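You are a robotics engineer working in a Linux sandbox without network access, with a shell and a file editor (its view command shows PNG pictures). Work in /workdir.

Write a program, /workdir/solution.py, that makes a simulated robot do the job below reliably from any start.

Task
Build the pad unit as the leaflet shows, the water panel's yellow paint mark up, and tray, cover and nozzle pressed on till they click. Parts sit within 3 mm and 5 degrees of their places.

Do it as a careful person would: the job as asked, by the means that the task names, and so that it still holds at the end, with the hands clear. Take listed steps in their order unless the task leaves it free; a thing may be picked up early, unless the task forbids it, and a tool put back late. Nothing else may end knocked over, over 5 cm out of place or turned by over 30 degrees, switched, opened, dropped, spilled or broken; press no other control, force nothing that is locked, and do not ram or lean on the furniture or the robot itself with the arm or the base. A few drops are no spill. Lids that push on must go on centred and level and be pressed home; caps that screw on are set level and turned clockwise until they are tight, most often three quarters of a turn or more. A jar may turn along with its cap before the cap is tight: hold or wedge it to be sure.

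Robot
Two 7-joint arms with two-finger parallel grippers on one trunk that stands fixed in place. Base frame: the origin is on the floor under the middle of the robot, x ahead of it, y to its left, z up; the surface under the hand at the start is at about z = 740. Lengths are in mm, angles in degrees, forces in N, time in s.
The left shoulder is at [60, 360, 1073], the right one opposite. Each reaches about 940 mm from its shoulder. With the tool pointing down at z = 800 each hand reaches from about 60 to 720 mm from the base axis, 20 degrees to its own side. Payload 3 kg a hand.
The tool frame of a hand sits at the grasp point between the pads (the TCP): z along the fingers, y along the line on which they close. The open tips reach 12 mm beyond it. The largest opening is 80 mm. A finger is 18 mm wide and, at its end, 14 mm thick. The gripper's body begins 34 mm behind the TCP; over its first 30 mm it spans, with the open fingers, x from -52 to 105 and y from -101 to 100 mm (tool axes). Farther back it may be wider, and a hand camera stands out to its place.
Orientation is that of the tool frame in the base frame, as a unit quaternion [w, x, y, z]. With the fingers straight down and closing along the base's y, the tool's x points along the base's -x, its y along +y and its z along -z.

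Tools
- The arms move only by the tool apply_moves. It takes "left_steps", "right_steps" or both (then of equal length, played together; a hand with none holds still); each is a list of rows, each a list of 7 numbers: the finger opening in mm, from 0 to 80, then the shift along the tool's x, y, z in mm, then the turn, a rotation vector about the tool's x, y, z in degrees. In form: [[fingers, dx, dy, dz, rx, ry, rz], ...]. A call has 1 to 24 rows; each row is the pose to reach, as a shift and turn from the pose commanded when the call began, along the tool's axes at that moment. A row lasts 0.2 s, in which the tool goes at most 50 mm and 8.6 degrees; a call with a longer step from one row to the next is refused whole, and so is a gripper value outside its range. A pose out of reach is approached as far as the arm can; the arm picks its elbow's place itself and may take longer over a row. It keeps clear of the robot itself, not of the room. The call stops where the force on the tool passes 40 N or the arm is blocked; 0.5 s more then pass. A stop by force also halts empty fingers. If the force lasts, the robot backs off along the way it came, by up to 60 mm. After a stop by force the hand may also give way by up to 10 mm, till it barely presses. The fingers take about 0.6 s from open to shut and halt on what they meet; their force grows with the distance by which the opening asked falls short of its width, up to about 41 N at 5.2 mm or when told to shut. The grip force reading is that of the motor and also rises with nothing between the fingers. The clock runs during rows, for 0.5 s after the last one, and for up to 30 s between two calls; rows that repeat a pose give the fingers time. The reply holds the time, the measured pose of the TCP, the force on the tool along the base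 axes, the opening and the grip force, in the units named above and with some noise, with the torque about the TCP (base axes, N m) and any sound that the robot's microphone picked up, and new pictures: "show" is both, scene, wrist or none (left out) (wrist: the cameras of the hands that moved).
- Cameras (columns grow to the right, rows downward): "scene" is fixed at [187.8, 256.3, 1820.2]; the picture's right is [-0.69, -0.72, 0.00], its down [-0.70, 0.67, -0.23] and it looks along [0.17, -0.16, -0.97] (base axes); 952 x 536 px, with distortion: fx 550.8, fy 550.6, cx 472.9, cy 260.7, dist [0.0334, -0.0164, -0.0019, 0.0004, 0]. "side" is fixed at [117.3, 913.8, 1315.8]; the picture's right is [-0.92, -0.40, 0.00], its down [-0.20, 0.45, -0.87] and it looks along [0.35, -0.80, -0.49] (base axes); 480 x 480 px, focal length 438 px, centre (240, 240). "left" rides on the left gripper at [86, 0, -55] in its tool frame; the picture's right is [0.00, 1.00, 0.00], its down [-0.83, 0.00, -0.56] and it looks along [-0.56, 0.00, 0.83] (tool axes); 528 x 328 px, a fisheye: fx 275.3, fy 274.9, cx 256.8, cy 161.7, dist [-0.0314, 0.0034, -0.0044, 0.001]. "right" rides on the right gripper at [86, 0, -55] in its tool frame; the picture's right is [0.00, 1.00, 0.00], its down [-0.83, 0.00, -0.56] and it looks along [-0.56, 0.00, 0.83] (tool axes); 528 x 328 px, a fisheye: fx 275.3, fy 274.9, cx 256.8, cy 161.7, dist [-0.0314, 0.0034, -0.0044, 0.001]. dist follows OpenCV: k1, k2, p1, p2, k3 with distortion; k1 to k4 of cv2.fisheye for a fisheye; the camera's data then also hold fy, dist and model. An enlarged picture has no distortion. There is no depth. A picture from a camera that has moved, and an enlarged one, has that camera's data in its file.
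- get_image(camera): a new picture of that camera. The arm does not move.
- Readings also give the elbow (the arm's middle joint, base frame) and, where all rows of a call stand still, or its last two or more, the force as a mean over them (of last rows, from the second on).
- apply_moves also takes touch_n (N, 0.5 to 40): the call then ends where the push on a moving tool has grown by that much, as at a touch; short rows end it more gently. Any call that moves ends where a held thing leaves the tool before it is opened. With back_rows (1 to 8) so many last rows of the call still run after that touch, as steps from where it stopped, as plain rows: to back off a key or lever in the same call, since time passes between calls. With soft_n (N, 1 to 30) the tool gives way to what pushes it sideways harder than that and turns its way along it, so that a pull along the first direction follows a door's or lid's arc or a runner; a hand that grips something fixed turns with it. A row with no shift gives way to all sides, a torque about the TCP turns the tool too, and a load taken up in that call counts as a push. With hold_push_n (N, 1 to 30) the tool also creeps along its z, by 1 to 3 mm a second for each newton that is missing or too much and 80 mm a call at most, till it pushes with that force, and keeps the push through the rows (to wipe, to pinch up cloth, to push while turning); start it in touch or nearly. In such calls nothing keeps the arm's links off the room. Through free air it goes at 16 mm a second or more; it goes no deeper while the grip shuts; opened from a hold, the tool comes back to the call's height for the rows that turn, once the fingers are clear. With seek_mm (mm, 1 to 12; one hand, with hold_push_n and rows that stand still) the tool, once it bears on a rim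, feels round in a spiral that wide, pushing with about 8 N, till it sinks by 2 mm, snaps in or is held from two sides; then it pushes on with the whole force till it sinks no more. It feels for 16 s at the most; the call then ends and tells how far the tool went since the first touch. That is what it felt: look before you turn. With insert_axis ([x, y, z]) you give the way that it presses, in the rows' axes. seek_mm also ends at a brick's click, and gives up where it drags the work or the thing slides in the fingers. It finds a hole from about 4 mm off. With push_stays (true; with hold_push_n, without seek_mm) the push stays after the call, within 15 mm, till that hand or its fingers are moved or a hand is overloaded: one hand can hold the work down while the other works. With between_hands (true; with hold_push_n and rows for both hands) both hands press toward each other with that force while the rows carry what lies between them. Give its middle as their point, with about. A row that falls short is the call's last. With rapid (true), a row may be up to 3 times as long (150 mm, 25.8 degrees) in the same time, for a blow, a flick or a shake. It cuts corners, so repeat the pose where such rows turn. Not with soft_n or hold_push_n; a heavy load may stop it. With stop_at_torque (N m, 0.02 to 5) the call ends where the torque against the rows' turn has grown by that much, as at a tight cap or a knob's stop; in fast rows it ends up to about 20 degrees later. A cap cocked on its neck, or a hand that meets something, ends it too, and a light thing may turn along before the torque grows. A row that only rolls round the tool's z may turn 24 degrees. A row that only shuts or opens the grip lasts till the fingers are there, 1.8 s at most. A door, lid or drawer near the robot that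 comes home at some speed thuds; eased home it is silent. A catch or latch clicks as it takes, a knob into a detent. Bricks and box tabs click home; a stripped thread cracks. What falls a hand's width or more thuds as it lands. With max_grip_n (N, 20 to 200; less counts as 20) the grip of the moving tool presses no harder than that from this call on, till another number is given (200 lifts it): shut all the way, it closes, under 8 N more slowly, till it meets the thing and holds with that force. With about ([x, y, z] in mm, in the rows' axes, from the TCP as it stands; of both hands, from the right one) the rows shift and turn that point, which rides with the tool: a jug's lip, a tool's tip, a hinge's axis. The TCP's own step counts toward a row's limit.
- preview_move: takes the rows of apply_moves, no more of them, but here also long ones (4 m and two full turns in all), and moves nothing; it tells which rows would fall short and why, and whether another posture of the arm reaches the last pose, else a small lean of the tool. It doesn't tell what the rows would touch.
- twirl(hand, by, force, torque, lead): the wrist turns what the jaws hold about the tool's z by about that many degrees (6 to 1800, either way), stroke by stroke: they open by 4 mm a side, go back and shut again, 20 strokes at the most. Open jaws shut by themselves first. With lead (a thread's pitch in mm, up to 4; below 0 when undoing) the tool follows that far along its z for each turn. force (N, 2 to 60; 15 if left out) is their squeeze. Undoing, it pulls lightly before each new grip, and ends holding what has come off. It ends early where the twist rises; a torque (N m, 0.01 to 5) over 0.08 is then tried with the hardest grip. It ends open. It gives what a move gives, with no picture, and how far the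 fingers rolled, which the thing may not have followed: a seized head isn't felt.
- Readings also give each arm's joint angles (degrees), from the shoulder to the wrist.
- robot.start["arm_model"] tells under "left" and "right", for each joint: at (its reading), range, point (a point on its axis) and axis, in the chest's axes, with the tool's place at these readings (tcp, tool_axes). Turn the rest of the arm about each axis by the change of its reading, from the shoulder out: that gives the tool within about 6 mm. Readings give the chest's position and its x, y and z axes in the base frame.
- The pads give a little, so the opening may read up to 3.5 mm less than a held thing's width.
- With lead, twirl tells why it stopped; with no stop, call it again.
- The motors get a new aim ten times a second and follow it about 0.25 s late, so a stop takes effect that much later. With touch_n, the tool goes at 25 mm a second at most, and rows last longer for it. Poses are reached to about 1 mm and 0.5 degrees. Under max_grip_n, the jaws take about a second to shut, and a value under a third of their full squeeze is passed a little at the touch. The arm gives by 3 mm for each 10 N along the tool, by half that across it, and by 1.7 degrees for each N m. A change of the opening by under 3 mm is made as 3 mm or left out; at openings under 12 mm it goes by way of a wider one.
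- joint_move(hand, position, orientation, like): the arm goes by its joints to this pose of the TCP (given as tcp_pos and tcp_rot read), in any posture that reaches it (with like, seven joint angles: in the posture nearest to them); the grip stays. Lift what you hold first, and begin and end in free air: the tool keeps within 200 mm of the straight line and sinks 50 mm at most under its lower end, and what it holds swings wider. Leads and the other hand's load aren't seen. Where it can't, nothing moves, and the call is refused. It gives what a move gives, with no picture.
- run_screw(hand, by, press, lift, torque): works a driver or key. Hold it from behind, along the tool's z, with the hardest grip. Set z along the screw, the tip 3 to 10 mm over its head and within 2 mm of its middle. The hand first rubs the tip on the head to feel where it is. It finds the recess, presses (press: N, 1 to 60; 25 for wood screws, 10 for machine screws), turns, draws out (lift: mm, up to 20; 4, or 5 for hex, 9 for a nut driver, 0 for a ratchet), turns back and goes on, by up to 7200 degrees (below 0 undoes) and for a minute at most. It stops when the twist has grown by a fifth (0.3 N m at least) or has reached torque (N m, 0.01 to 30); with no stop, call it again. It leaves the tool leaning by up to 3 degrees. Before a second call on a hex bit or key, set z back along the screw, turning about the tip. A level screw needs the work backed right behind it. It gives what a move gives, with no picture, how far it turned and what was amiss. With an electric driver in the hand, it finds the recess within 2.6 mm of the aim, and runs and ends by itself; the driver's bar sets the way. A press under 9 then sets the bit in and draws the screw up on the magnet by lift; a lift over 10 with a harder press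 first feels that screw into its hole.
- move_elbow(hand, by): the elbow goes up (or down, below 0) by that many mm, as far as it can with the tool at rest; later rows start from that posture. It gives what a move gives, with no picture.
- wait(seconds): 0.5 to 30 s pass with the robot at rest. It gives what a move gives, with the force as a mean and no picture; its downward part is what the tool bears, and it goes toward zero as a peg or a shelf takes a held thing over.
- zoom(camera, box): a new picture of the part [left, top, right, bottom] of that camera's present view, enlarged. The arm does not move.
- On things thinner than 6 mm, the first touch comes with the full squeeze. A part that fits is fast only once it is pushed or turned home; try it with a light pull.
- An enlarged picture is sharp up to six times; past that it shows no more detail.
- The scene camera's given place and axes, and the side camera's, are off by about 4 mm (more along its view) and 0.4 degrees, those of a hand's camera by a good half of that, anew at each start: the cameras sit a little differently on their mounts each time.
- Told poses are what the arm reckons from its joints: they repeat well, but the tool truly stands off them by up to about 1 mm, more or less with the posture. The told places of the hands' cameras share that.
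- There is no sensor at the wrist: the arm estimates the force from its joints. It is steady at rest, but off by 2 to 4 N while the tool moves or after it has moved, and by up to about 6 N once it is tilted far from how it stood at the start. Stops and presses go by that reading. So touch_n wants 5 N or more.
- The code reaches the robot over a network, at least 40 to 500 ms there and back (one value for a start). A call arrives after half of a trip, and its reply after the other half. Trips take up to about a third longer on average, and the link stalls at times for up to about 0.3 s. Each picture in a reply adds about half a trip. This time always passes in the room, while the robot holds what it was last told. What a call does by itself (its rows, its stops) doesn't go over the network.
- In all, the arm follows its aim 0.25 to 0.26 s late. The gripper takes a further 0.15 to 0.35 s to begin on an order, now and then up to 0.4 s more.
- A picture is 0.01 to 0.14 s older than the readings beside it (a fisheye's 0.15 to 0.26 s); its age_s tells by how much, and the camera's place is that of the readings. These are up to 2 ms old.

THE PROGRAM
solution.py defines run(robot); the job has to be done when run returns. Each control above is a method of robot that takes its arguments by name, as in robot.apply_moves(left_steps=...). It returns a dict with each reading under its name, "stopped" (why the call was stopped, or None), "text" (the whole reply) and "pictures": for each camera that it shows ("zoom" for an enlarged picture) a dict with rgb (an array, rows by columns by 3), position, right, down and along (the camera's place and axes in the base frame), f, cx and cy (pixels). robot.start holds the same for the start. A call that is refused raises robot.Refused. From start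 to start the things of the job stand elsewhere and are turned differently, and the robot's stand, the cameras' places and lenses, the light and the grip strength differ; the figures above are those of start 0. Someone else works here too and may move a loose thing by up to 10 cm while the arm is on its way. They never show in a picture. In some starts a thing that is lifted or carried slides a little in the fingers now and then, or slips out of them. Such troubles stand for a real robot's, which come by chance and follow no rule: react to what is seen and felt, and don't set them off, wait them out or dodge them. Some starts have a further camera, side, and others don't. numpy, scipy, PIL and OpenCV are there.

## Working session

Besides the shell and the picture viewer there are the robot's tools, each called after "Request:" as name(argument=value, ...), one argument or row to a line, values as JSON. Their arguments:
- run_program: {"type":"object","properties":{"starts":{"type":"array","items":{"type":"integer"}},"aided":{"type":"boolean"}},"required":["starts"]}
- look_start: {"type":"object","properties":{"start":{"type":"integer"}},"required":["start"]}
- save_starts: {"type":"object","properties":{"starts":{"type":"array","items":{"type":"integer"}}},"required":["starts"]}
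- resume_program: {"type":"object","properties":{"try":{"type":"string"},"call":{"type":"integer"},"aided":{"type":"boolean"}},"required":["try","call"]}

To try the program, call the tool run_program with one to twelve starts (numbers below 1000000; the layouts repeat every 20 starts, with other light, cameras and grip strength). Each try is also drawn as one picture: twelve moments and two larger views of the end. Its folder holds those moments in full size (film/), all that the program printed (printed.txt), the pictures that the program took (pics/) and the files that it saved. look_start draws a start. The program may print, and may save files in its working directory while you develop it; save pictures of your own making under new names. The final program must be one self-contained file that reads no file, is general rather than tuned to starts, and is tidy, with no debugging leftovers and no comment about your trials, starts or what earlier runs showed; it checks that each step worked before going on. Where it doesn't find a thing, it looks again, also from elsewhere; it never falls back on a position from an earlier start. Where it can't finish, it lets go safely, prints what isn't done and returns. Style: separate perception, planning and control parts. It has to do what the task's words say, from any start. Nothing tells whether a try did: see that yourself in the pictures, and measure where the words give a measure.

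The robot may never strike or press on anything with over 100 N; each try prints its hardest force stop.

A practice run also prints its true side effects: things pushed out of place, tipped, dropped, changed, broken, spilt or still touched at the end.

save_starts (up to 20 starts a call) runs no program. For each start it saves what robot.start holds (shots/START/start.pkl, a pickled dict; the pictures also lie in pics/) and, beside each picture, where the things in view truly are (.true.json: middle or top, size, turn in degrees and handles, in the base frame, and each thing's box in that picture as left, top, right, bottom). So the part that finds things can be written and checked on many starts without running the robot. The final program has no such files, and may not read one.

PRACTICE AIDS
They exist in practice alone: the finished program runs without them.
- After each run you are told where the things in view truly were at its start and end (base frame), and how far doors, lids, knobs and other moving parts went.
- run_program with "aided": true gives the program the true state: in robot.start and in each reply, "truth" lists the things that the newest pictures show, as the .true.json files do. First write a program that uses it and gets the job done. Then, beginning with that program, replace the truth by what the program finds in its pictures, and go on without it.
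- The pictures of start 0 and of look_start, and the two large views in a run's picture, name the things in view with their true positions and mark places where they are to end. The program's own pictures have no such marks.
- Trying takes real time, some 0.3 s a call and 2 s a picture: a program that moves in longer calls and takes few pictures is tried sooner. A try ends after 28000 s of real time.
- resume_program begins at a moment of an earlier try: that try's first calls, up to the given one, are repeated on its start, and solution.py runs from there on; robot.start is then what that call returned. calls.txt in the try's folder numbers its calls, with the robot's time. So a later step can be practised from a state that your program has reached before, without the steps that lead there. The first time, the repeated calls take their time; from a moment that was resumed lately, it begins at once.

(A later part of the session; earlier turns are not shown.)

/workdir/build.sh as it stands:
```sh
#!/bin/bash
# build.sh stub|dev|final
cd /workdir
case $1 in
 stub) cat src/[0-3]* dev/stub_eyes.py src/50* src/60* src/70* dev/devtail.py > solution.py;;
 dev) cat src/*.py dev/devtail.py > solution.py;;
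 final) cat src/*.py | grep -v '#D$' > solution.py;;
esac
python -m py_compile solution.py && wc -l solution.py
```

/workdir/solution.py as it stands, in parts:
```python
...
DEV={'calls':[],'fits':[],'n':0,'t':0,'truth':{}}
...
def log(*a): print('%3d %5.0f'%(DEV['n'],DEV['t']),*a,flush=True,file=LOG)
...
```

Request:
run_program(
  starts=[153,156,138,141,149,145],
  aided=true,
)

```text
start 153: the program ran to its end; ended at 678 s after 487 calls; force stops 0; side effects: none; picture: runs/047_start153/film.png
truly, at the start (base frame, mm): drain strainer middle [321.0, -253.0, 764.0], turned 105.0 degrees; short pad frame middle [429.0, 307.0, 780.0], turned -90.0 degrees; small water panel middle [430.0, -330.0, 878.0], turned -36.0 degrees; black water tray middle [326.0, -59.0, 777.0], turned -71.0 degrees; splash cover middle [455.0, 307.0, 765.0], turned 0.0 degrees; feed nozzle middle [460.0, -272.0, 762.0], turned 175.0 degrees; pad leaflet middle [788.0, 201.0, 873.0], turned -79.0 degrees; drain base middle [490.0, -15.0, 804.0], turned -90.0 degrees; blue work t-shirt middle [658.0, -508.0, 788.0], its own corners (two of the hem, then the upper outer ends) [[649.0, -415.0, 749.0], [677.0, -518.0, 746.0], [528.0, -427.0, 756.0], [717.0, -439.0, 745.0]], the middle of its top edge [626.0, -617.0, 749.0], 12% lying open; white laundry tote middle [635.0, -516.0, 777.0], turned -180.0 degrees; pad kit board middle [430.0, 30.0, 761.0], turned -90.0 degrees
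truly, at the end (base frame, mm): drain strainer middle [491.0, -14.0, 770.0], turned 145.0 degrees; short pad frame middle [491.0, -13.0, 933.0], turned -90.0 degrees; small water panel middle [490.0, -13.0, 938.0], turned 90.0 degrees; black water tray middle [491.0, -13.0, 1065.0], turned -90.0 degrees; splash cover middle [491.0, -13.0, 1096.0], turned -90.0 degrees; feed nozzle middle [491.0, -13.0, 1117.0], turned 150.0 degrees
Trouble: the nozzle slipped out of the fingers.
The pad unit is built.

start 156: the program ran to its end; ended at 555 s after 452 calls; force stops 0; side effects: none; picture: runs/047_start156/film.png
truly, at the start (base frame, mm): drain strainer middle [364.0, -120.0, 764.0], turned 161.0 degrees; short pad frame middle [429.0, 407.0, 780.0], turned -90.0 degrees; small water panel middle [430.0, -230.0, 878.0], turned -32.0 degrees; black water tray middle [330.0, 85.0, 777.0], turned -90.0 degrees; splash cover middle [455.0, 407.0, 765.0], turned 0.0 degrees; feed nozzle middle [457.0, -180.0, 762.0], turned 69.0 degrees; pad leaflet middle [766.0, 297.0, 873.0], turned -99.0 degrees; drain base middle [490.0, 85.0, 804.0], turned -90.0 degrees; blue work t-shirt middle [658.0, -408.0, 788.0], its own corners (two of the hem, then the upper outer ends) [[649.0, -315.0, 749.0], [677.0, -418.0, 746.0], [528.0, -327.0, 756.0], [717.0, -339.0, 745.0]], the middle of its top edge [626.0, -517.0, 749.0], 12% lying open; white laundry tote middle [635.0, -416.0, 777.0], turned -180.0 degrees; pad kit board middle [430.0, 130.0, 761.0], turned -90.0 degrees
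truly, at the end (base frame, mm): drain strainer middle [490.0, 86.0, 770.0], turned -172.0 degrees; short pad frame middle [491.0, 85.0, 933.0], turned -90.0 degrees; small water panel middle [490.0, 85.0, 938.0], turned 90.0 degrees; black water tray middle [491.0, 85.0, 1065.0], turned -90.0 degrees; splash cover middle [491.0, 85.0, 1096.0], turned -90.0 degrees; feed nozzle middle [491.0, 85.0, 1117.0], turned 90.0 degrees
The pad unit is built.

start 138: the program ran to its end; ended at 776 s after 506 calls; force stops 0; side effects: none; picture: runs/047_start138/film.png
truly, at the start (base frame, mm): drain strainer middle [484.0, -157.0, 764.0], turned -58.0 degrees; short pad frame middle [529.0, 357.0, 780.0], turned -90.0 degrees; small water panel middle [530.0, -280.0, 878.0], turned -31.0 degrees; black water tray middle [430.0, 35.0, 777.0], turned -90.0 degrees; splash cover middle [555.0, 357.0, 765.0], turned 0.0 degrees; feed nozzle middle [494.0, 8.0, 762.0], turned -71.0 degrees; drain base middle [590.0, 35.0, 804.0], turned -90.0 degrees; pad kit board middle [530.0, 80.0, 761.0], turned -90.0 degrees; pad leaflet middle [887.0, 173.0, 873.0], turned -73.0 degrees
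truly, at the end (base frame, mm): drain strainer middle [590.0, 36.0, 770.0], turned -50.0 degrees; short pad frame middle [591.0, 35.0, 933.0], turned -90.0 degrees; small water panel middle [590.0, 36.0, 938.0], turned -89.0 degrees; black water tray middle [591.0, 35.0, 1065.0], turned -89.0 degrees; splash cover middle [591.0, 35.0, 1096.0], turned -90.0 degrees; feed nozzle middle [591.0, 35.0, 1117.0], turned 90.0 degrees
Trouble: the nozzle slipped out of the fingers.
Trouble: the nozzle slipped out of the fingers.
The pad unit is built.

start 141: the program ran to its end; ended at 648 s after 450 calls; force stops 0; side effects: none; picture: runs/047_start141/film.png
truly, at the start (base frame, mm): drain strainer middle [398.0, -201.0, 764.0], turned -165.0 degrees; short pad frame middle [529.0, 357.0, 780.0], turned -90.0 degrees; small water panel middle [530.0, -280.0, 878.0], turned -35.0 degrees; black water tray middle [474.0, -12.0, 777.0], turned -97.0 degrees; splash cover middle [555.0, 357.0, 765.0], turned 0.0 degrees; feed nozzle middle [471.0, -180.0, 762.0], turned -66.0 degrees; blue work t-shirt middle [758.0, -458.0, 788.0], its own corners (two of the hem, then the upper outer ends) [[749.0, -365.0, 749.0], [777.0, -469.0, 746.0], [628.0, -378.0, 756.0], [817.0, -389.0, 745.0]], the middle of its top edge [725.0, -567.0, 749.0], 12% lying open; drain base middle [590.0, 35.0, 804.0], turned -90.0 degrees; pad leaflet middle [868.0, 298.0, 873.0], turned -85.0 degrees; white laundry tote middle [735.0, -466.0, 777.0], turned -180.0 degrees; pad kit board middle [530.0, 80.0, 761.0], turned -90.0 degrees
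truly, at the end (base frame, mm): drain strainer middle [590.0, 36.0, 770.0], turned -90.0 degrees; short pad frame middle [590.0, 35.0, 933.0], turned -90.0 degrees; small water panel middle [591.0, 35.0, 938.0], turned -90.0 degrees; black water tray middle [590.0, 35.0, 1065.0], turned -90.0 degrees; splash cover middle [590.0, 35.0, 1096.0], turned -90.0 degrees; feed nozzle middle [590.0, 35.0, 1117.0], turned 91.0 degrees
The pad unit is built.

start 149: the program ran to its end; ended at 610 s after 483 calls; force stops 0; side effects: none; picture: runs/047_start149/film.png
truly, at the start (base frame, mm): drain strainer middle [468.0, -330.0, 764.0], turned -101.0 degrees; short pad frame middle [429.0, 207.0, 780.0], turned -90.0 degrees; small water panel middle [430.0, -430.0, 878.0], turned -29.0 degrees; black water tray middle [370.0, -82.0, 777.0], turned 95.0 degrees; splash cover middle [455.0, 207.0, 765.0], turned 0.0 degrees; feed nozzle middle [316.0, -275.0, 762.0], turned 12.0 degrees; drain base middle [490.0, -115.0, 804.0], turned -90.0 degrees; pad kit board middle [430.0, -70.0, 761.0], turned -90.0 degrees; pad leaflet middle [800.0, 21.0, 873.0], turned -101.0 degrees
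truly, at the end (base frame, mm): drain strainer middle [490.0, -115.0, 770.0], turned -47.0 degrees; short pad frame middle [491.0, -115.0, 933.0], turned -90.0 degrees; small water panel middle [490.0, -115.0, 938.0], turned -90.0 degrees; black water tray middle [491.0, -115.0, 1065.0], turned -90.0 degrees; splash cover middle [491.0, -115.0, 1096.0], turned -90.0 degrees; feed nozzle middle [491.0, -115.0, 1117.0], turned 90.0 degrees
The pad unit is built.

start 145: the program ran to its end; ended at 581 s after 431 calls; force stops 0; side effects: none; picture: runs/047_start145/film.png
truly, at the start (base frame, mm): drain strainer middle [414.0, -208.0, 764.0], turned 7.0 degrees; short pad frame middle [479.0, 307.0, 780.0], turned -90.0 degrees; small water panel middle [480.0, -330.0, 878.0], turned -64.0 degrees; black water tray middle [349.0, -38.0, 777.0], turned 102.0 degrees; splash cover middle [505.0, 307.0, 765.0], turned 0.0 degrees; feed nozzle middle [368.0, -265.0, 762.0], turned -73.0 degrees; drain base middle [540.0, -15.0, 804.0], turned -90.0 degrees; pad kit board middle [480.0, 30.0, 761.0], turned -90.0 degrees; blue work t-shirt middle [708.0, -508.0, 788.0], its own corners (two of the hem, then the upper outer ends) [[699.0, -415.0, 749.0], [727.0, -519.0, 746.0], [578.0, -428.0, 756.0], [767.0, -439.0, 745.0]], the middle of its top edge [675.0, -617.0, 749.0], 12% lying open; white laundry tote middle [685.0, -516.0, 777.0], turned -180.0 degrees; pad leaflet middle [832.0, 147.0, 873.0], turned -99.0 degrees
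truly, at the end (base frame, mm): drain strainer middle [540.0, -14.0, 770.0], turned 63.0 degrees; short pad frame middle [540.0, -13.0, 933.0], turned -90.0 degrees; small water panel middle [540.0, -13.0, 938.0], turned -90.0 degrees; black water tray middle [540.0, -13.0, 1065.0], turned -90.0 degrees; splash cover middle [540.0, -13.0, 1096.0], turned -90.0 degrees; feed nozzle middle [540.0, -13.0, 1117.0], turned 90.0 degrees
The pad unit is built.
```

```bash
cd /workdir; for r in runs/047_start*; do echo == $r; grep -h "TROUBLE\|END\|pads\|cpu" $r/log.txt | cut -c1-250; grep -h " track [lr]* base" $r/log.txt | cut -c1-200; done
```

```text
== runs/047_start138
  6    10 #0 track l pads 0.75 d0.0/0.0
  7    10 #1 track r pads 0.74 d0.0/0.0
411   611 TROUBLE the nozzle slipped out of the fingers
449   677 TROUBLE the nozzle slipped out of the fingers
505   776 cpu 76.86860635699999
505   776 END base [590.  35. 804.] strainer [  0.   1. -34.] frame [  1.   0. 129.] panel [  0.   1. 134.] tray [  1.   0. 261.] cover [  1.   0. 292.] nozzle [  1.   0. 313.]
 18    10 #12 track lr base 0.70 d2.0/0.5; strainer 0.70 d3.4/0.6 T-B[-0.2 -1.5  0.1] y-58.0 t0; frame 0.74 d1.5/0.5 T-B[-1.2  0.3 -0.9] y-90.0 t90; panel 0.56 d4.8/0.9 T-B[-0.6 -2.  -0.2] y-31.0 t90;
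== runs/047_start141
  6     9 #0 track l pads 0.74 d0.0/0.0
  7     9 #1 track r pads 0.76 d0.0/0.0
449   647 cpu 61.816312765999996
449   647 END base [590.  35. 804.] strainer [  0.   1. -34.] frame [  0.   0. 129.] panel [  1.   0. 134.] tray [  0.   0. 261.] cover [  0.   0. 292.] nozzle [  0.   0. 313.]
 18     9 #12 track lr base 0.66 d5.3/0.3; strainer 0.67 d4.7/0.4 T-B[-1.9 -1.7  0.6] y-165.0 t0; frame 0.70 d4.8/0.3 T-B[-2.6  0.3 -0.9] y-90.0 t90; panel 0.66 d6.1/0.4 T-B[-1.8 -2.2 -0.1] y-35.0 t90
== runs/047_start145
  7    11 #0 track l pads 0.75 d0.0/0.0
  8    11 #1 track r pads 0.75 d0.0/0.0
430   581 cpu 56.441507047
430   581 END base [540. -15. 804.] strainer [  0.   1. -34.] frame [  0.   2. 129.] panel [  0.   2. 134.] tray [  0.   2. 261.] cover [  0.   2. 292.] nozzle [  0.   2. 313.]
 19    11 #12 track lr base 0.65 d8.9/0.2; strainer 0.65 d8.8/0.4 T-B[ 0.3 -0.1  0.4] y7.0 t0; frame 0.78 d9.9/0.2 T-B[-0.6  0.9 -0.3] y-90.0 t90; panel 0.66 d8.5/0.2 T-B[ 0.1 -0.3  0. ] y-64.0 t90; t
== runs/047_start149
  7    11 #0 track l pads 0.75 d0.0/0.0
  8    11 #1 track r pads 0.75 d0.0/0.0
480   610 cpu 66.69356737700001
480   610 END base [ 490. -115.  804.] strainer [  0.   0. -34.] frame [  1.   0. 129.] panel [  0.   0. 134.] tray [  1.   0. 261.] cover [  1.   0. 292.] nozzle [  1.   0. 313.]
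 19    11 #12 track lr base 0.64 d5.0/0.1; strainer 0.64 d4.9/0.1 T-B[ 0.4 -0.7  0.2] y-101.0 t0; frame 0.79 d5.6/0.2 T-B[-0.7  0.3 -0.7] y-90.0 t90; panel 0.81 d4.9/0.1 T-B[-0.2 -0.9 -0.5] y-29.0 t90
== runs/047_start153
  6     8 #0 track l pads 0.72 d0.0/0.0
  7     8 #1 track r pads 0.73 d0.0/0.0
438   596 TROUBLE the nozzle slipped out of the fingers
486   678 cpu 74.390017488
486   678 END base [490. -14. 804.] strainer [  1.   0. -34.] frame [  1.   1. 129.] panel [  0.   1. 134.] tray [  1.   1. 261.] cover [  1.   1. 292.] nozzle [  1.   1. 313.]
 26     8 #28 track lr base 0.69 d4.3/0.3; strainer 0.80 d4.4/0.7 T-B[ 1.1  0.3 -0.2] y105.0 t0; frame 0.80 d2.7/0.3 T-B[ 0.3  0.8 -0.1] y-90.0 t90; panel 0.61 d5.0/0.4 T-B[ 0.8 -0.2 -0.8] y-36.0 t90;
== runs/047_start156
  7    10 #0 track l pads 0.72 d0.0/0.0
  8    10 #1 track r pads 0.74 d0.0/0.0
451   555 cpu 66.68098399899999
451   555 END base [490.  86. 804.] strainer [  0.   0. -34.] frame [  1.  -1. 129.] panel [  0.  -1. 134.] tray [  1.  -1. 261.] cover [  1.  -1. 292.] nozzle [  1.  -1. 313.]
 20    10 #13 track lr base 0.66 d5.5/0.3; strainer 0.70 d5.9/1.5 T-B[-0.5 -1.2  0.5] y161.0 t0; panel 0.73 d6.7/0.6 T-B[-0.6 -2.2  0.5] y-32.0 t90; tray 0.76 d5.2/0.3 T-B[-0.8 -0.   0.1] y-90.0 t0; n
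```

```bash
cd /workdir; awk '$1>=385 && $1<=470' runs/047_start138/log.txt | grep -v "in view\|distinction\|views" | cut -c1-220 | head -70; awk '$1>=425 && $1<=440' runs/047_start153/log.txt | grep -v "in view\|distinction\|views" | cut -c1-220
```

```text
388   564 #80 follow 0.86:69*,0.86:66,0.86:58 llrrs cover 0.86 d1.0/0.2 T-B[-0.1 -0.3  0.1] y-90.0 t0; tray 0.81 d0.8/0.2 T-B[-0.3  0.1 -0.1] y-89.0 t0; frame 0.77 d0.4/0.1 T-B[-0.  -0.  -0.2] y-90.0 t0
388   564   > FINAL True cover off [-0.3  0.4 -0.2 -0.1 -0.4 -0.1] doubt [0.14 0.13 0.21]
390   572 follow right 2 7.8s 71.0 want [-28 -32   0 131   0  81 -28] off 0.3
392   576 follow left 2 4.5s 56.0 want [-28 -32   0 131   0  81 -28] off 0.4
395   580 #81 follow 0.85:2*,0.85:-2,0.85:-8 s nozzle 0.85 d0.1/0.0 T-B[-0.5 -0.2 -0.3] y-71.0 t90
395   580 plan nozzle ('right', '6.9', array([  3.,   0.,  22.,  -0., -90.,  -0.]), 30.5, array([ 41.,  22.,   0., 126.,  -0.,  32.,  21.]), array([ 591.,   35., 1111.]))
398   588 follow right 3 7.1s 68.0 want [ 41  22   0 126   0  32  21] off 0.5
400   589 #82 follow 0.83:-0*,0.82:-5,0.83:-10 r nozzle 0.83 d0.2/0.0 T-B[-0.3 -0.1 -0.2] y-71.0 t90
400   589 moved by 0.2
405   599 #83 follow 0.78:-0*,0.79:-6,0.76:-12 r nozzle 0.78 d0.1/0.0 T-B[-0.4 -0.1 -0.2] y-71.0 t90
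405   599 moved by 0.1
407   603 grip right nozzle 15.6 37.9 [-0.6  1.6  1.4]
409   608 #84 follow 0.00:0,0.00:-3,0.00:-6 NONE  nozzle 0.00 d0.0/0.0 T-B[ -0.5   0.4 -79.9] y-71.0 t90
410   609 TEXT ['heard: thud', 'stopped (right hand): the held thing left the tool; the commanded pose is now the measured one']
410   609 aim reset right joint_move [ 0.1  3.3 -4.3 -0.  -1.  -2.3]
411   611 TROUBLE the nozzle slipped out of the fingers
416   621 follow right 3 7.5s 73.0 want [-28 -32   0 131   0  81 -28] off 0.1
420   625 #85 identify s nozzle 0.28 d8.2/1.4 T-B[-134.  -519.4   12. ] y71.0 t90
420   625 #86 identify s nozzle 0.30 d3.6/7.0 T-B[-125.8 -516.    12. ] y71.0 t90
421   625 #87 identify s nozzle 0.41 d3.1/20.5 T-B[-119.  -528.9   12. ] y71.0 t90
421   625 #88 identify s nozzle 0.24 d3.3/1.9 T-B[-120.9 -528.7   12. ] y71.0 t90
422   625 #89 identify s nozzle 0.27 d4.0/8.9 T-B[-117.1 -529.6   12. ] y71.0 t90
422   625 #90 identify s nozzle 0.44 d7.2/18.5 T-B[-113.9 -526.8   12. ] y71.0 t90
423   625 #91 identify s nozzle 0.47 d11.3/1.5 T-B[-120.  -519.2   -1. ] y71.0 t90
423   625 #92 identify s nozzle 0.40 d5.3/17.4 T-B[-118.7 -513.3   -1. ] y71.0 t90
424   625 #93 identify s nozzle 0.46 d7.8/0.2 T-B[-120.3 -542.7   -1. ] y71.0 t90
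424   625 #94 identify s nozzle 0.37 d3.6/0.1 T-B[-120.3 -538.4   -1. ] y71.0 t90
427   635 follow right 3 10.5s 78.0 want [ 50  -4   0 126 -31  73 -57] off 1.8
430   636 #95 identify r nozzle 0.87 d4.4/4.0 T-B[-0.4 -0.3 -0. ] y71.0 t90
430   636 #96 identify r nozzle 0.46 d1.6/3.5 T-B[ 2.7 -0.3  0. ] y71.0 t90
430   636 plan nozzle None
430   636 aside nozzle ('right', '7.9', array([   5.,    0.,    7., -103.,  -18.,  135.]), 33, array([ 46.,  27.,  -0., 121., -28.,  25.,  74.]), array([404., 203., 762.]))
434   653 follow right 3 16.2s 131.0 want [ 46  27   0 121 -28  25  74] off 0.4
436   654 #97 follow 0.81:0*,0.81:-4,0.81:-10 r nozzle 0.81 d0.2/0.0 T-B[-0.4 -0.2 -0.1] y71.0 t90
436   654 moved by 0.2
441   663 #98 follow 0.78:-0*,0.78:-5,0.78:-11 r nozzle 0.78 d0.1/0.0 T-B[-0.5 -0.3 -0. ] y71.0 t90
441   663 moved by 0.1
443   667 grip right nozzle 23.4 37.6 [0.1 1.8 0.1]
447   673 #99 follow 0.73:-2*,0.73:-8,0.77:-14 r nozzle 0.73 d0.3/0.0 T-B[0.  0.1 0.3] y71.0 t90
448   675 TEXT ['stopped (right hand): the held thing left the tool; the commanded pose is now the measured one']
449   677 TROUBLE the nozzle slipped out of the fingers
454   687 follow right 3 7.7s 110.0 want [-28 -32   0 131   0  81 -28] off 0.2
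458   691 #100 identify s nozzle 0.39 d2.8/4.0 T-B[-245.2 -391.6   12. ] y138.0 t90
458   691 #101 identify s nozzle 0.28 d4.2/3.2 T-B[-245.2 -384.8   12. ] y138.0 t90
459   691 #102 identify s nozzle 0.57 d0.6/1.7 T-B[-3.4  1.1 -0. ] y138.0 t90
459   691 #103 identify s nozzle 0.85 d2.4/10.7 T-B[-0.7 -0.  -0. ] y138.0 t90
459   691 plan nozzle ('right', '7.0', array([  3.,   0.,  22.,  -0., -90.,  -0.]), 30.5, array([  59.,   35.,    0.,  103.,   -0.,   42., -169.]), array([ 591.,   35., 1111.]))
464   703 follow right 3 11.8s 141.0 want [  59   35    0  103    0   42 -169] off 3.0
466   704 #104 follow 0.82:-1*,0.83:-5,0.83:-11 r nozzle 0.82 d0.3/0.1 T-B[-0.5  0.2 -0.1] y138.0 t90
466   704 moved by 0.4
426   574 #101 follow 0.80:-2*,0.81:-6,0.81:-12 r nozzle 0.80 d0.3/0.2 T-B[ 0.3  0.2 -0.1] y175.0 t90
426   574 moved by 0.3
431   583 #102 follow 0.75:-2*,0.77:-7,0.77:-12 r nozzle 0.75 d0.0/0.0 T-B[ 0.3  0.2 -0.1] y175.0 t90
431   583 moved by 0.0
433   586 grip right nozzle 15.4 42.9 [-0.2  0.   0.9]
435   590 #103 follow 0.00:0,0.00:-3,0.00:-6 NONE  nozzle 0.00 d0.0/0.0 T-B[  1.    0.  -80.2] y175.0 t90
437   594 TEXT ['heard: thud', 'stopped (right hand): the held thing left the tool; the commanded pose is now the measured one']
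437   594 aim reset right joint_move [-0.7  7.7  1.1 -0.7  0.9  4.3]
438   596 TROUBLE the nozzle slipped out of the fingers
```

```bash
cd /workdir; cat runs/0[34]*/printed.txt | grep "Trouble\|Not mounted" | cut -c1-70 | sed 's/[0-9]\+/N/g' | sort | uniq -c | sort -rn; ls -d runs/0[34]*_start* | wc -l; grep -l "frame slipped\|panel slipped" runs/*/printed.txt; grep -l "Not mounted" runs/0[34]*/printed.txt
```

```text
     32 Trouble: the nozzle slipped out of the fingers.
     19 Trouble: the panel did not sit well.
     12 Trouble: the right hand was stopped: stopped (right hand): the force o
     12 Trouble: the fingers met something on the way to a part.
     11 Trouble: the cover slipped out of the fingers.
      9 Trouble: there is no room to set the tray upright.
      9 Trouble: there is no room to grasp the strainer.
      9 Trouble: the strainer has not gone down to its seat.
      8 Trouble: the tray slipped out of the fingers.
      7 Trouble: the tray is no longer where it was.
      7 Trouble: the nozzle was not found.
      5 Trouble: the strainer is no longer where it was.
      5 Trouble: joint_move was refused: it found no way there; nothing moved.
      3 Trouble: the strainer slipped out of the fingers.
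      3 Not mounted: strainer, frame, panel, tray, cover, nozzle
      2 Trouble: the right hand fell N mm and N degrees short.
      2 Trouble: the nozzle is no longer where it was.
      2 Trouble: the nozzle has rolled in the fingers.
      2 Trouble: the left hand was stopped: stopped (left hand): the force on 
      2 Trouble: the fingers closed to N mm on the nozzle.
      2 Trouble: no free way for the left hand.
      2 Not mounted: tray, cover, nozzle
      1 Trouble: there is no room to grasp the nozzle.
      1 Trouble: there is no room to grasp the cover.
      1 Trouble: the panel met something as it went in.
      1 Trouble: the left hand was stopped: stopped in row N (left hand): the 
      1 Trouble: the left hand was stopped: stopped in row N (left hand): the
      1 Trouble: the frame is no longer where it was.
      1 Trouble: the cover is no longer where it was.
      1 Not mounted: nozzle
144
runs/032_start81/printed.txt
runs/035_start90/printed.txt
runs/035_start97/printed.txt
runs/045_start153/printed.txt
runs/045_start156/printed.txt
runs/046_start156/printed.txt
```

```bash
cd /workdir; for r in runs/03[3-9]_start* runs/04*_start*; do s=$(grep -o "the [a-z]* slipped" $r/printed.txt | awk '{printf "%s ", $2}'); if [ -n "$s" ]; then m=""; [ -f $r/log.txt ] && m=$(grep -B14 "TROUBLE the nozzle slipped" $r/log.txt | grep -o "aim reset [a-z]* [a-z_]*\|heard: thud" | awk '{printf "%s ", $NF}'); echo "${r#runs/}: $s $m"; fi; done
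```

```text
033_start30: cover nozzle  
033_start56: nozzle nozzle  thud joint_move apply_moves 
033_start57: nozzle nozzle  joint_move 
033_start58: cover cover  
033_start76: cover  
033_start77: nozzle  joint_move 
033_start81: cover  
033_start87: nozzle  
035_start44: nozzle nozzle  
035_start90: tray  
035_start91: strainer  
035_start97: strainer tray  
038_start103: tray  
038_start108: cover  
038_start112: nozzle nozzle  thud joint_move thud 
039_start90: tray nozzle  
040_start90: tray  
041_start113: nozzle  
041_start124: tray  
042_start133: nozzle nozzle nozzle  
043_start124: nozzle nozzle  thud joint_move thud joint_move 
043_start135: nozzle  
043_start76: cover  
044_start138: tray  
044_start146: strainer nozzle  
045_start151: cover nozzle  
045_start155: cover  
046_start153: cover  
047_start138: nozzle nozzle  thud joint_move 
047_start153: nozzle  thud joint_move 
```

```bash
cd /workdir; ./build.sh final; python dev/unused.py; awk 'length>120' solution.py; python -m py_compile solution.py; grep -c "#D\|DEV\|dev_\| log(" solution.py; cp solution.py /tmp/solution_final_048.py
```

```text
2595 solution.py
undefined set()
0
```

Request:
run_program(
  starts=[157,158,159,160,161,162,163,164,165,166,167,168],
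)

```text
start 157: the program ran to its end; ended at 790 s after 460 calls; force stops 0; side effects: none; picture: runs/048_start157/film.png
truly, at the start (base frame, mm): drain strainer middle [496.0, -321.0, 764.0], turned -108.0 degrees; short pad frame middle [579.0, 207.0, 780.0], turned -90.0 degrees; small water panel middle [580.0, -430.0, 878.0], turned -32.0 degrees; black water tray middle [475.0, -92.0, 777.0], turned -122.0 degrees; splash cover middle [605.0, 207.0, 765.0], turned 0.0 degrees; feed nozzle middle [617.0, -379.0, 762.0], turned -120.0 degrees; pad leaflet middle [901.0, 147.0, 873.0], turned -89.0 degrees; blue work t-shirt middle [808.0, -608.0, 788.0], its own corners (two of the hem, then the upper outer ends) [[799.0, -514.0, 749.0], [827.0, -618.0, 746.0], [678.0, -527.0, 756.0], [867.0, -539.0, 745.0]], the middle of its top edge [776.0, -717.0, 749.0], 12% lying open; white laundry tote middle [785.0, -616.0, 777.0], turned -180.0 degrees; drain base middle [640.0, -115.0, 804.0], turned -90.0 degrees; pad kit board middle [580.0, -70.0, 761.0], turned -90.0 degrees
truly, at the end (base frame, mm): drain strainer middle [640.0, -115.0, 770.0], turned -55.0 degrees; short pad frame middle [640.0, -114.0, 933.0], turned -90.0 degrees; small water panel middle [639.0, -112.0, 938.0], turned -90.0 degrees; black water tray middle [640.0, -114.0, 1065.0], turned -90.0 degrees; splash cover middle [640.0, -114.0, 1096.0], turned -90.0 degrees; feed nozzle middle [640.0, -114.0, 1117.0], turned 90.0 degrees
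The pad unit is built.

start 158: the program ran to its end; ended at 526 s after 417 calls; force stops 0; side effects: none; picture: runs/048_start158/film.png
truly, at the start (base frame, mm): drain strainer middle [484.0, -157.0, 764.0], turned -58.0 degrees; short pad frame middle [529.0, 357.0, 780.0], turned -90.0 degrees; small water panel middle [530.0, -280.0, 878.0], turned -31.0 degrees; black water tray middle [430.0, 35.0, 777.0], turned -90.0 degrees; splash cover middle [555.0, 357.0, 765.0], turned 0.0 degrees; feed nozzle middle [494.0, 8.0, 762.0], turned -71.0 degrees; drain base middle [590.0, 35.0, 804.0], turned -90.0 degrees; pad kit board middle [530.0, 80.0, 761.0], turned -90.0 degrees; pad leaflet middle [887.0, 174.0, 873.0], turned -73.0 degrees; blue work t-shirt middle [758.0, -458.0, 788.0], its own corners (two of the hem, then the upper outer ends) [[749.0, -364.0, 749.0], [777.0, -468.0, 746.0], [628.0, -377.0, 756.0], [817.0, -389.0, 745.0]], the middle of its top edge [726.0, -567.0, 749.0], 12% lying open; white laundry tote middle [735.0, -466.0, 777.0], turned -180.0 degrees
truly, at the end (base frame, mm): drain strainer middle [590.0, 36.0, 770.0], turned -15.0 degrees; short pad frame middle [590.0, 36.0, 933.0], turned -90.0 degrees; small water panel middle [591.0, 36.0, 938.0], turned -90.0 degrees; black water tray middle [590.0, 36.0, 1065.0], turned -90.0 degrees; splash cover middle [590.0, 36.0, 1096.0], turned -90.0 degrees; feed nozzle middle [590.0, 36.0, 1117.0], turned 91.0 degrees
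The pad unit is built.

start 159: the program ran to its end; ended at 674 s after 418 calls; force stops 0; side effects: none; picture: runs/048_start159/film.png
truly, at the start (base frame, mm): drain strainer middle [359.0, -186.0, 764.0], turned 89.0 degrees; short pad frame middle [429.0, 307.0, 780.0], turned -90.0 degrees; small water panel middle [430.0, -330.0, 878.0], turned -59.0 degrees; black water tray middle [306.0, 0.0, 777.0], turned -68.0 degrees; splash cover middle [455.0, 307.0, 765.0], turned 0.0 degrees; feed nozzle middle [311.0, -198.0, 762.0], turned 95.0 degrees; pad leaflet middle [808.0, 156.0, 873.0], turned -97.0 degrees; blue work t-shirt middle [658.0, -508.0, 788.0], its own corners (two of the hem, then the upper outer ends) [[649.0, -415.0, 749.0], [677.0, -518.0, 746.0], [528.0, -427.0, 756.0], [717.0, -439.0, 745.0]], the middle of its top edge [626.0, -617.0, 749.0], 12% lying open; white laundry tote middle [635.0, -516.0, 777.0], turned -180.0 degrees; drain base middle [490.0, -15.0, 804.0], turned -90.0 degrees; pad kit board middle [430.0, 30.0, 761.0], turned -90.0 degrees; red lead middle [681.0, 501.0, 743.0]
truly, at the end (base frame, mm): drain strainer middle [490.0, -14.0, 770.0], turned 75.0 degrees; short pad frame middle [490.0, -15.0, 933.0], turned -90.0 degrees; small water panel middle [491.0, -13.0, 938.0], turned 90.0 degrees; black water tray middle [490.0, -15.0, 1065.0], turned -90.0 degrees; splash cover middle [490.0, -15.0, 1096.0], turned -90.0 degrees; feed nozzle middle [490.0, -15.0, 1117.0], turned 91.0 degrees
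The pad unit is built.

start 160: the program ran to its end; ended at 525 s after 420 calls; force stops 0; side effects: none; picture: runs/048_start160/film.png
truly, at the start (base frame, mm): drain strainer middle [353.0, -117.0, 764.0], turned -45.0 degrees; short pad frame middle [429.0, 407.0, 780.0], turned -90.0 degrees; small water panel middle [430.0, -230.0, 878.0], turned -30.0 degrees; black water tray middle [323.0, 119.0, 777.0], turned 72.0 degrees; splash cover middle [455.0, 407.0, 765.0], turned 0.0 degrees; feed nozzle middle [475.0, -164.0, 762.0], turned -156.0 degrees; drain base middle [490.0, 85.0, 804.0], turned -90.0 degrees; pad kit board middle [430.0, 130.0, 761.0], turned -90.0 degrees; blue work t-shirt middle [658.0, -408.0, 788.0], its own corners (two of the hem, then the upper outer ends) [[649.0, -315.0, 749.0], [677.0, -419.0, 746.0], [528.0, -328.0, 756.0], [717.0, -339.0, 745.0]], the middle of its top edge [625.0, -517.0, 749.0], 12% lying open
truly, at the end (base frame, mm): drain strainer middle [490.0, 85.0, 770.0], turned -16.0 degrees; short pad frame middle [490.0, 86.0, 933.0], turned -90.0 degrees; small water panel middle [489.0, 85.0, 938.0], turned -90.0 degrees; black water tray middle [490.0, 86.0, 1065.0], turned -89.0 degrees; splash cover middle [490.0, 86.0, 1096.0], turned -89.0 degrees; feed nozzle middle [490.0, 86.0, 1117.0], turned 90.0 degrees
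The pad unit is built.

start 161: the program ran to its end; ended at 718 s after 450 calls; force stops 0; side effects: none; picture: runs/048_start161/film.png
truly, at the start (base frame, mm): drain strainer middle [398.0, -201.0, 764.0], turned -165.0 degrees; short pad frame middle [529.0, 357.0, 780.0], turned -90.0 degrees; small water panel middle [530.0, -280.0, 878.0], turned -35.0 degrees; black water tray middle [474.0, -12.0, 777.0], turned -97.0 degrees; splash cover middle [555.0, 357.0, 765.0], turned 0.0 degrees; feed nozzle middle [471.0, -180.0, 762.0], turned -66.0 degrees; drain base middle [590.0, 35.0, 804.0], turned -90.0 degrees; pad leaflet middle [868.0, 298.0, 873.0], turned -85.0 degrees; pad kit board middle [530.0, 80.0, 761.0], turned -90.0 degrees
truly, at the end (base frame, mm): drain strainer middle [590.0, 36.0, 770.0], turned -160.0 degrees; short pad frame middle [590.0, 34.0, 933.0], turned -90.0 degrees; small water panel middle [590.0, 34.0, 938.0], turned -90.0 degrees; black water tray middle [590.0, 34.0, 1065.0], turned -90.0 degrees; splash cover middle [590.0, 34.0, 1096.0], turned -90.0 degrees; feed nozzle middle [590.0, 35.0, 1117.0], turned 90.0 degrees
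The pad unit is built.

start 162: the program ran to its end; ended at 791 s after 460 calls; force stops 0; side effects: none; picture: runs/048_start162/film.png
truly, at the start (base frame, mm): drain strainer middle [486.0, -315.0, 764.0], turned 78.0 degrees; short pad frame middle [579.0, 207.0, 780.0], turned -90.0 degrees; small water panel middle [580.0, -430.0, 878.0], turned -37.0 degrees; black water tray middle [448.0, -145.0, 777.0], turned -85.0 degrees; splash cover middle [605.0, 207.0, 765.0], turned 0.0 degrees; feed nozzle middle [565.0, -12.0, 762.0], turned 179.0 degrees; drain base middle [640.0, -115.0, 804.0], turned -90.0 degrees; pad kit board middle [580.0, -70.0, 761.0], turned -90.0 degrees
truly, at the end (base frame, mm): drain strainer middle [640.0, -115.0, 770.0], turned 133.0 degrees; short pad frame middle [640.0, -116.0, 933.0], turned -90.0 degrees; small water panel middle [641.0, -117.0, 938.0], turned -90.0 degrees; black water tray middle [640.0, -116.0, 1065.0], turned -90.0 degrees; splash cover middle [640.0, -116.0, 1096.0], turned -90.0 degrees; feed nozzle middle [640.0, -116.0, 1117.0], turned 90.0 degrees
The pad unit is built.

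start 163: the program ran to its end; ended at 569 s after 440 calls; force stops 0; side effects: none; picture: runs/048_start163/film.png
truly, at the start (base frame, mm): drain strainer middle [491.0, -212.0, 764.0], turned -103.0 degrees; short pad frame middle [529.0, 357.0, 780.0], turned -90.0 degrees; small water panel middle [530.0, -280.0, 878.0], turned -32.0 degrees; black water tray middle [430.0, 35.0, 777.0], turned -90.0 degrees; splash cover middle [555.0, 357.0, 765.0], turned 0.0 degrees; feed nozzle middle [513.0, -92.0, 762.0], turned -69.0 degrees; drain base middle [590.0, 35.0, 804.0], turned -90.0 degrees; pad kit board middle [530.0, 80.0, 761.0], turned -90.0 degrees; blue work t-shirt middle [758.0, -458.0, 788.0], its own corners (two of the hem, then the upper outer ends) [[749.0, -365.0, 749.0], [777.0, -469.0, 746.0], [628.0, -378.0, 756.0], [817.0, -389.0, 745.0]], the middle of its top edge [725.0, -567.0, 749.0], 12% lying open; white laundry tote middle [735.0, -466.0, 777.0], turned -180.0 degrees
truly, at the end (base frame, mm): drain strainer middle [589.0, 35.0, 770.0], turned -158.0 degrees; short pad frame middle [590.0, 34.0, 933.0], turned -90.0 degrees; small water panel middle [589.0, 34.0, 938.0], turned -90.0 degrees; black water tray middle [590.0, 34.0, 1065.0], turned -90.0 degrees; splash cover middle [590.0, 34.0, 1096.0], turned -90.0 degrees; feed nozzle middle [590.0, 34.0, 1117.0], turned 91.0 degrees
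Trouble: the nozzle has not gone down to its seat.
The pad unit is built.

start 164: the program ran to its end; ended at 801 s after 542 calls; force stops 0; side effects: none; picture: runs/048_start164/film.png
truly, at the start (base frame, mm): drain strainer middle [528.0, -350.0, 764.0], turned 52.0 degrees; short pad frame middle [479.0, 207.0, 780.0], turned -90.0 degrees; small water panel middle [480.0, -430.0, 878.0], turned -28.0 degrees; black water tray middle [378.0, -150.0, 777.0], turned 97.0 degrees; splash cover middle [505.0, 207.0, 765.0], turned 0.0 degrees; feed nozzle middle [466.0, -132.0, 762.0], turned 87.0 degrees; pad kit board middle [480.0, -70.0, 761.0], turned -90.0 degrees; drain base middle [540.0, -115.0, 804.0], turned -90.0 degrees
truly, at the end (base frame, mm): drain strainer middle [541.0, -115.0, 770.0], turned 90.0 degrees; short pad frame middle [540.0, -114.0, 933.0], turned -90.0 degrees; small water panel middle [541.0, -114.0, 938.0], turned -90.0 degrees; black water tray middle [540.0, -114.0, 1065.0], turned -90.0 degrees; splash cover middle [540.0, -114.0, 1096.0], turned -90.0 degrees; feed nozzle middle [540.0, -113.0, 1117.0], turned 89.0 degrees
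Trouble: the panel did not sit well.
The pad unit is built.

start 165: the program ran to its end; ended at 580 s after 474 calls; force stops 0; side effects: none; picture: runs/048_start165/film.png
truly, at the start (base frame, mm): drain strainer middle [414.0, -208.0, 764.0], turned 7.0 degrees; short pad frame middle [479.0, 307.0, 780.0], turned -90.0 degrees; small water panel middle [480.0, -330.0, 878.0], turned -64.0 degrees; black water tray middle [349.0, -38.0, 777.0], turned 102.0 degrees; splash cover middle [505.0, 307.0, 765.0], turned 0.0 degrees; feed nozzle middle [369.0, -264.0, 762.0], turned -73.0 degrees; drain base middle [540.0, -15.0, 804.0], turned -90.0 degrees; pad kit board middle [480.0, 30.0, 761.0], turned -90.0 degrees; pad leaflet middle [832.0, 147.0, 873.0], turned -99.0 degrees; blue work t-shirt middle [708.0, -508.0, 788.0], its own corners (two of the hem, then the upper outer ends) [[699.0, -415.0, 749.0], [727.0, -518.0, 746.0], [578.0, -427.0, 756.0], [767.0, -439.0, 745.0]], the middle of its top edge [676.0, -617.0, 749.0], 12% lying open; red plug middle [574.0, 488.0, 747.0], turned -90.0 degrees; white laundry tote middle [685.0, -516.0, 777.0], turned -180.0 degrees; red plug middle [574.0, 512.0, 747.0], turned -90.0 degrees
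truly, at the end (base frame, mm): drain strainer middle [540.0, -14.0, 770.0], turned 66.0 degrees; short pad frame middle [541.0, -13.0, 933.0], turned -90.0 degrees; small water panel middle [540.0, -14.0, 938.0], turned -90.0 degrees; black water tray middle [541.0, -13.0, 1065.0], turned -90.0 degrees; splash cover middle [541.0, -13.0, 1096.0], turned -90.0 degrees; feed nozzle middle [541.0, -13.0, 1117.0], turned 91.0 degrees
Trouble: the tray could not be lined up.
Trouble: the nozzle has rolled in the fingers.
The pad unit is built.

start 166: the program ran to its end; ended at 670 s after 436 calls; force stops 0; side effects: none; picture: runs/048_start166/film.png
truly, at the start (base frame, mm): drain strainer middle [298.0, -209.0, 764.0], turned -23.0 degrees; short pad frame middle [429.0, 357.0, 780.0], turned -90.0 degrees; small water panel middle [430.0, -280.0, 878.0], turned -40.0 degrees; black water tray middle [330.0, 35.0, 777.0], turned -90.0 degrees; splash cover middle [455.0, 357.0, 765.0], turned 0.0 degrees; feed nozzle middle [393.0, -139.0, 762.0], turned 38.0 degrees; pad leaflet middle [725.0, 214.0, 873.0], turned -93.0 degrees; drain base middle [490.0, 35.0, 804.0], turned -90.0 degrees; pad kit board middle [430.0, 80.0, 761.0], turned -90.0 degrees; blue work t-shirt middle [658.0, -458.0, 788.0], its own corners (two of the hem, then the upper outer ends) [[649.0, -365.0, 749.0], [677.0, -468.0, 746.0], [528.0, -377.0, 756.0], [717.0, -389.0, 745.0]], the middle of its top edge [626.0, -567.0, 749.0], 12% lying open; white laundry tote middle [635.0, -466.0, 777.0], turned -180.0 degrees
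truly, at the end (base frame, mm): drain strainer middle [491.0, 35.0, 770.0], turned -19.0 degrees; short pad frame middle [491.0, 34.0, 933.0], turned -90.0 degrees; small water panel middle [491.0, 34.0, 938.0], turned 90.0 degrees; black water tray middle [491.0, 34.0, 1065.0], turned -90.0 degrees; splash cover middle [491.0, 34.0, 1096.0], turned -90.0 degrees; feed nozzle middle [491.0, 34.0, 1117.0], turned 90.0 degrees
The pad unit is built.

start 167: the program ran to its end; ended at 771 s after 537 calls; force stops 0; side effects: none; picture: runs/048_start167/film.png
truly, at the start (base frame, mm): drain strainer middle [464.0, -275.0, 764.0], turned -105.0 degrees; short pad frame middle [529.0, 257.0, 780.0], turned -90.0 degrees; small water panel middle [530.0, -380.0, 878.0], turned -31.0 degrees; black water tray middle [430.0, -65.0, 777.0], turned -90.0 degrees; splash cover middle [555.0, 257.0, 765.0], turned 0.0 degrees; feed nozzle middle [560.0, -312.0, 762.0], turned -16.0 degrees; drain base middle [590.0, -65.0, 804.0], turned -90.0 degrees; pad leaflet middle [848.0, 132.0, 873.0], turned -99.0 degrees; pad kit board middle [530.0, -20.0, 761.0], turned -90.0 degrees; blue work t-shirt middle [758.0, -558.0, 788.0], its own corners (two of the hem, then the upper outer ends) [[749.0, -464.0, 749.0], [777.0, -568.0, 746.0], [628.0, -477.0, 756.0], [817.0, -489.0, 745.0]], the middle of its top edge [726.0, -667.0, 749.0], 12% lying open; white laundry tote middle [735.0, -566.0, 777.0], turned -180.0 degrees
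truly, at the end (base frame, mm): drain strainer middle [591.0, -66.0, 770.0], turned -75.0 degrees; short pad frame middle [591.0, -67.0, 933.0], turned -90.0 degrees; small water panel middle [590.0, -68.0, 938.0], turned -90.0 degrees; black water tray middle [591.0, -67.0, 1065.0], turned -90.0 degrees; splash cover middle [591.0, -67.0, 1096.0], turned -90.0 degrees; feed nozzle middle [591.0, -66.0, 1117.0], turned 32.0 degrees
Trouble: the nozzle slipped out of the fingers.
Trouble: the nozzle slipped out of the fingers.
The pad unit is built.

start 168: the program ran to its end; ended at 797 s after 462 calls; force stops 0; side effects: none; picture: runs/048_start168/film.png
truly, at the start (base frame, mm): drain strainer middle [564.0, -323.0, 764.0], turned 104.0 degrees; short pad frame middle [529.0, 257.0, 780.0], turned -90.0 degrees; small water panel middle [530.0, -380.0, 878.0], turned -34.0 degrees; black water tray middle [430.0, -65.0, 777.0], turned -90.0 degrees; splash cover middle [555.0, 257.0, 765.0], turned 0.0 degrees; feed nozzle middle [473.0, -232.0, 762.0], turned 66.0 degrees; pad kit board middle [530.0, -20.0, 761.0], turned -90.0 degrees; drain base middle [590.0, -65.0, 804.0], turned -90.0 degrees
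truly, at the end (base frame, mm): drain strainer middle [590.0, -66.0, 770.0], turned 165.0 degrees; short pad frame middle [590.0, -64.0, 933.0], turned -90.0 degrees; small water panel middle [590.0, -66.0, 938.0], turned -90.0 degrees; black water tray middle [590.0, -64.0, 1065.0], turned -90.0 degrees; splash cover middle [590.0, -64.0, 1096.0], turned -90.0 degrees; feed nozzle middle [590.0, -64.0, 1117.0], turned 90.0 degrees
The pad unit is built.
```

```bash
cd /workdir; for r in runs/038_start* runs/04*_start*; do [ -f $r/log.txt ] || continue; echo "${r#runs/}: $(grep -h 'gauged' $r/log.txt | sed 's/.*gauged//; s/ y[-0-9.]* t[0-9]*//g' | tr '\n' '|') miss $(grep -h 'miss panel' $r/log.txt | awk '{printf "%s ", $NF}') $(grep -h 'FINAL.*frame' $r/log.txt | tail -1| grep -o 'off [^d]*') END $(grep -h END $r/log.txt | grep -o 'frame [^]]*\] panel [^]]*\]')"; done | tr -s ' '
```

```text
038_start101: T-B[ 0.3 0.4 -0.3] T-B[ 0.1 -0.2 -0.1]| miss 1.4 off [-0.6 0.7 -0.6 0.1 0. 0.1] END frame [ -1. 0. 129.] panel [ 0. 0. 134.]
038_start102: T-B[ 0.8 -0.1 -0.2] T-B[0.1 0.4 0. ]| miss 0.6 off [-0.4 -0.1 -0.3 -0.1 -0.2 -0.1] END frame [ -1. 0. 129.] panel [ 0. 0. 134.]
038_start103: T-B[ 0.8 0.2 -0.5] T-B[ 0.6 0. -0.3]| miss 1.2 off [-0.1 0.5 -0.4 0.1 0. 0.2] END frame [ 1. 0. 129.] panel [ 1. -1. 134.]
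038_start104: T-B[ 0.6 0.1 -0.7] T-B[ 0.4 0.2 -0.5]| T-B[ 0.4 0.1 -0.7] T-B[ 0.7 0. -0.5]| miss 2.1 2.2 off [-0.2 -0.3 -0.3 -0. 0. -0.2] END frame [ 1. 1. 129.] panel [ 0. 0. 134.]
038_start105: T-B[-0.6 1.2 -0.4] T-B[-1.1 0.6 -0.2]| miss 0.6 off [-0.5 -0.4 0. 0.1 -0. 0.2] END frame [ 0. 1. 129.] panel [ -1. 1. 134.]
038_start106: T-B[ 0.5 0.2 -0.4] T-B[ 0.4 -0. -0.2]| miss 0.9 off [ 0.1 0. -0. 0.1 -0.1 0.1] END frame [ 1. 0. 129.] panel [ 1. 1. 134.]
038_start107: T-B[-1. -0.1 -0.1] T-B[-1. -0.4 0.1]| miss 1.5 off [-0.3 -0.8 -0.1 -0. 0.1 -0.1] END frame [ 1. 0. 129.] panel [ 0. -1. 134.]
038_start108: T-B[-0.1 -0.2 -0.2] T-B[-0.4 0.1 -0. ]| miss 0.5 off [-0.8 -0.4 -0.1 -0.1 0.1 -0.2] END frame [ 0. -1. 129.] panel [ 0. -1. 134.]
038_start109: T-B[ 0.4 -0. -0.3] T-B[ 0.4 0.4 -0.1]| miss 1.7 off [-0.4 -0.8 -0.1 -0.1 0. -0.2] END frame [ 1. 0. 129.] panel [ 0. -1. 134.]
038_start110: T-B[-0.5 -0.3 -0.3] T-B[-0.9 -0. -0.1]| miss 1.1 off [-0.3 0.2 -0.3 0.2 0.1 0.3] END frame [ 0. -1. 129.] panel [ -1. -1. 134.]
038_start111: T-B[ 0.3 0.9 -0.7] T-B[ 0.9 0. -0.5]| miss 1.1 off [-0.6 0.2 -1.2 -0.1 0.2 0.3] END frame [ 0. 2. 129.] panel [ -1. 1. 134.]
038_start112: T-B[ 0.2 -0.2 -0.2] T-B[ 0.2 -0.2 0. ]| miss 0.8 off [ 0. -0.4 -0.4 -0. 0.1 -0.1] END frame [ 0. 1. 129.] panel [ 0. 1. 134.]
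040_start90: miss END frame [ 0. 1. 129.] panel [ 0. 1. 134.]
043_start103: T-B[-0. 0.3 -0.4] T-B[ 0.4 0.3 -0.2]| miss 1.0 off [ 0. 0.5 -0.1 0.1 -0. 0.2] END frame [ 1. -1. 129.] panel [ 0. -1. 134.]
043_start124: T-B[-0.3 -0.6 0.1] T-B[-0.4 -0.2 0.3]| miss 1.2 off [-0.1 -0.1 -0.6 -0.1 0. -0.1] END frame [ 0. 0. 129.] panel [ 0. 1. 134.]
043_start129: T-B[-0.4 0.1 -0.5] T-B[-0.4 0.3 -0.3]| T-B[ 0.6 -0. -0.5] T-B[-0.4 0.1 -0.3]| miss 3.0 0.7 off [-0.4 -0.8 -0.5 -0.1 -0.1 -0.1] END frame [ 1. -1. 129.] panel [ 1. -2. 134.]
043_start135: T-B[-0.4 -0.1 -0.5] T-B[-0.9 -0.2 -0.3]| miss 1.7 off [ 0.3 0.1 0.4 -0. -0.1 -0.1] END frame [ 0. 1. 129.] panel [ 0. 0. 134.]
043_start136: T-B[-0.1 -0.5 -0.2] T-B[-0.4 -0.4 -0. ]| miss 1.0 off [-0.3 0.9 0. 0. -0.1 0.2] END frame [ 0. 0. 129.] panel [ 1. 0. 134.]
043_start76: T-B[ 0.3 -0.1 -0.3] T-B[ 0.6 -0. -0.1]| miss 1.0 off [-0. 1. 0.1 0.1 -0.1 0.2] END frame [ 1. 0. 129.] panel [ 1. -1. 134.]
046_start153: T-B[-0.3 -0.5 -0.6] T-B[ 0. -0.5 -0.4]| T-B[-1.7 -0.9 -0.9] T-B[-1.3 -0.9 -0.7]| miss 2.5 1.4 off [-0.5 -0.5 0.8 -0. 0.2 0.1] END frame [ 0. -1. 129.] panel [ 0. 0. 134.]
046_start156: miss END frame [-61. 322. -24.] panel [ -68. -315. 74.]
047_start138: T-B[ 0.6 0.2 -0.4] T-B[ 0.8 0.7 -0.2]| miss 1.7 off [ 0.7 0.2 -0.5 0.1 -0.1 0.2] END frame [ 1. 0. 129.] panel [ 0. 1. 134.]
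047_start141: T-B[ 0.8 0.5 -0.1] T-B[0.5 0.9 0.1]| miss 0.8 off [ 0. 0.7 -0.4 0.2 -0.1 0.1] END frame [ 0. 0. 129.] panel [ 1. 0. 134.]
047_start145: T-B[ 0.9 0.8 -0.1] T-B[0.1 0.6 0.1]| miss 1.7 off [-0.8 0.4 -0.2 0.1 0. 0.2] END frame [ 0. 2. 129.] panel [ 0. 2. 134.]
047_start149: T-B[ 1. -0. -0.4] T-B[ 0.1 0.4 -0.2]| miss 1.2 off [ 0.7 -0.2 -0.8 -0. -0.3 -0. ] END frame [ 1. 0. 129.] panel [ 0. 0. 134.]
047_start153: T-B[ 0.7 -0.4 -0.2] T-B[ 0.8 -0.5 -0. ]| miss 0.5 off [-0.5 0.5 -0. 0.1 0. 0.3] END frame [ 1. 1. 129.] panel [ 0. 1. 134.]
047_start156: T-B[ 0.9 0. -0.5] T-B[ 0.4 -0.4 -0.3]| miss 0.6 off [ 0.6 0.7 0. 0. -0. 0.1] END frame [ 1. -1. 129.] panel [ 0. -1. 134.]
```

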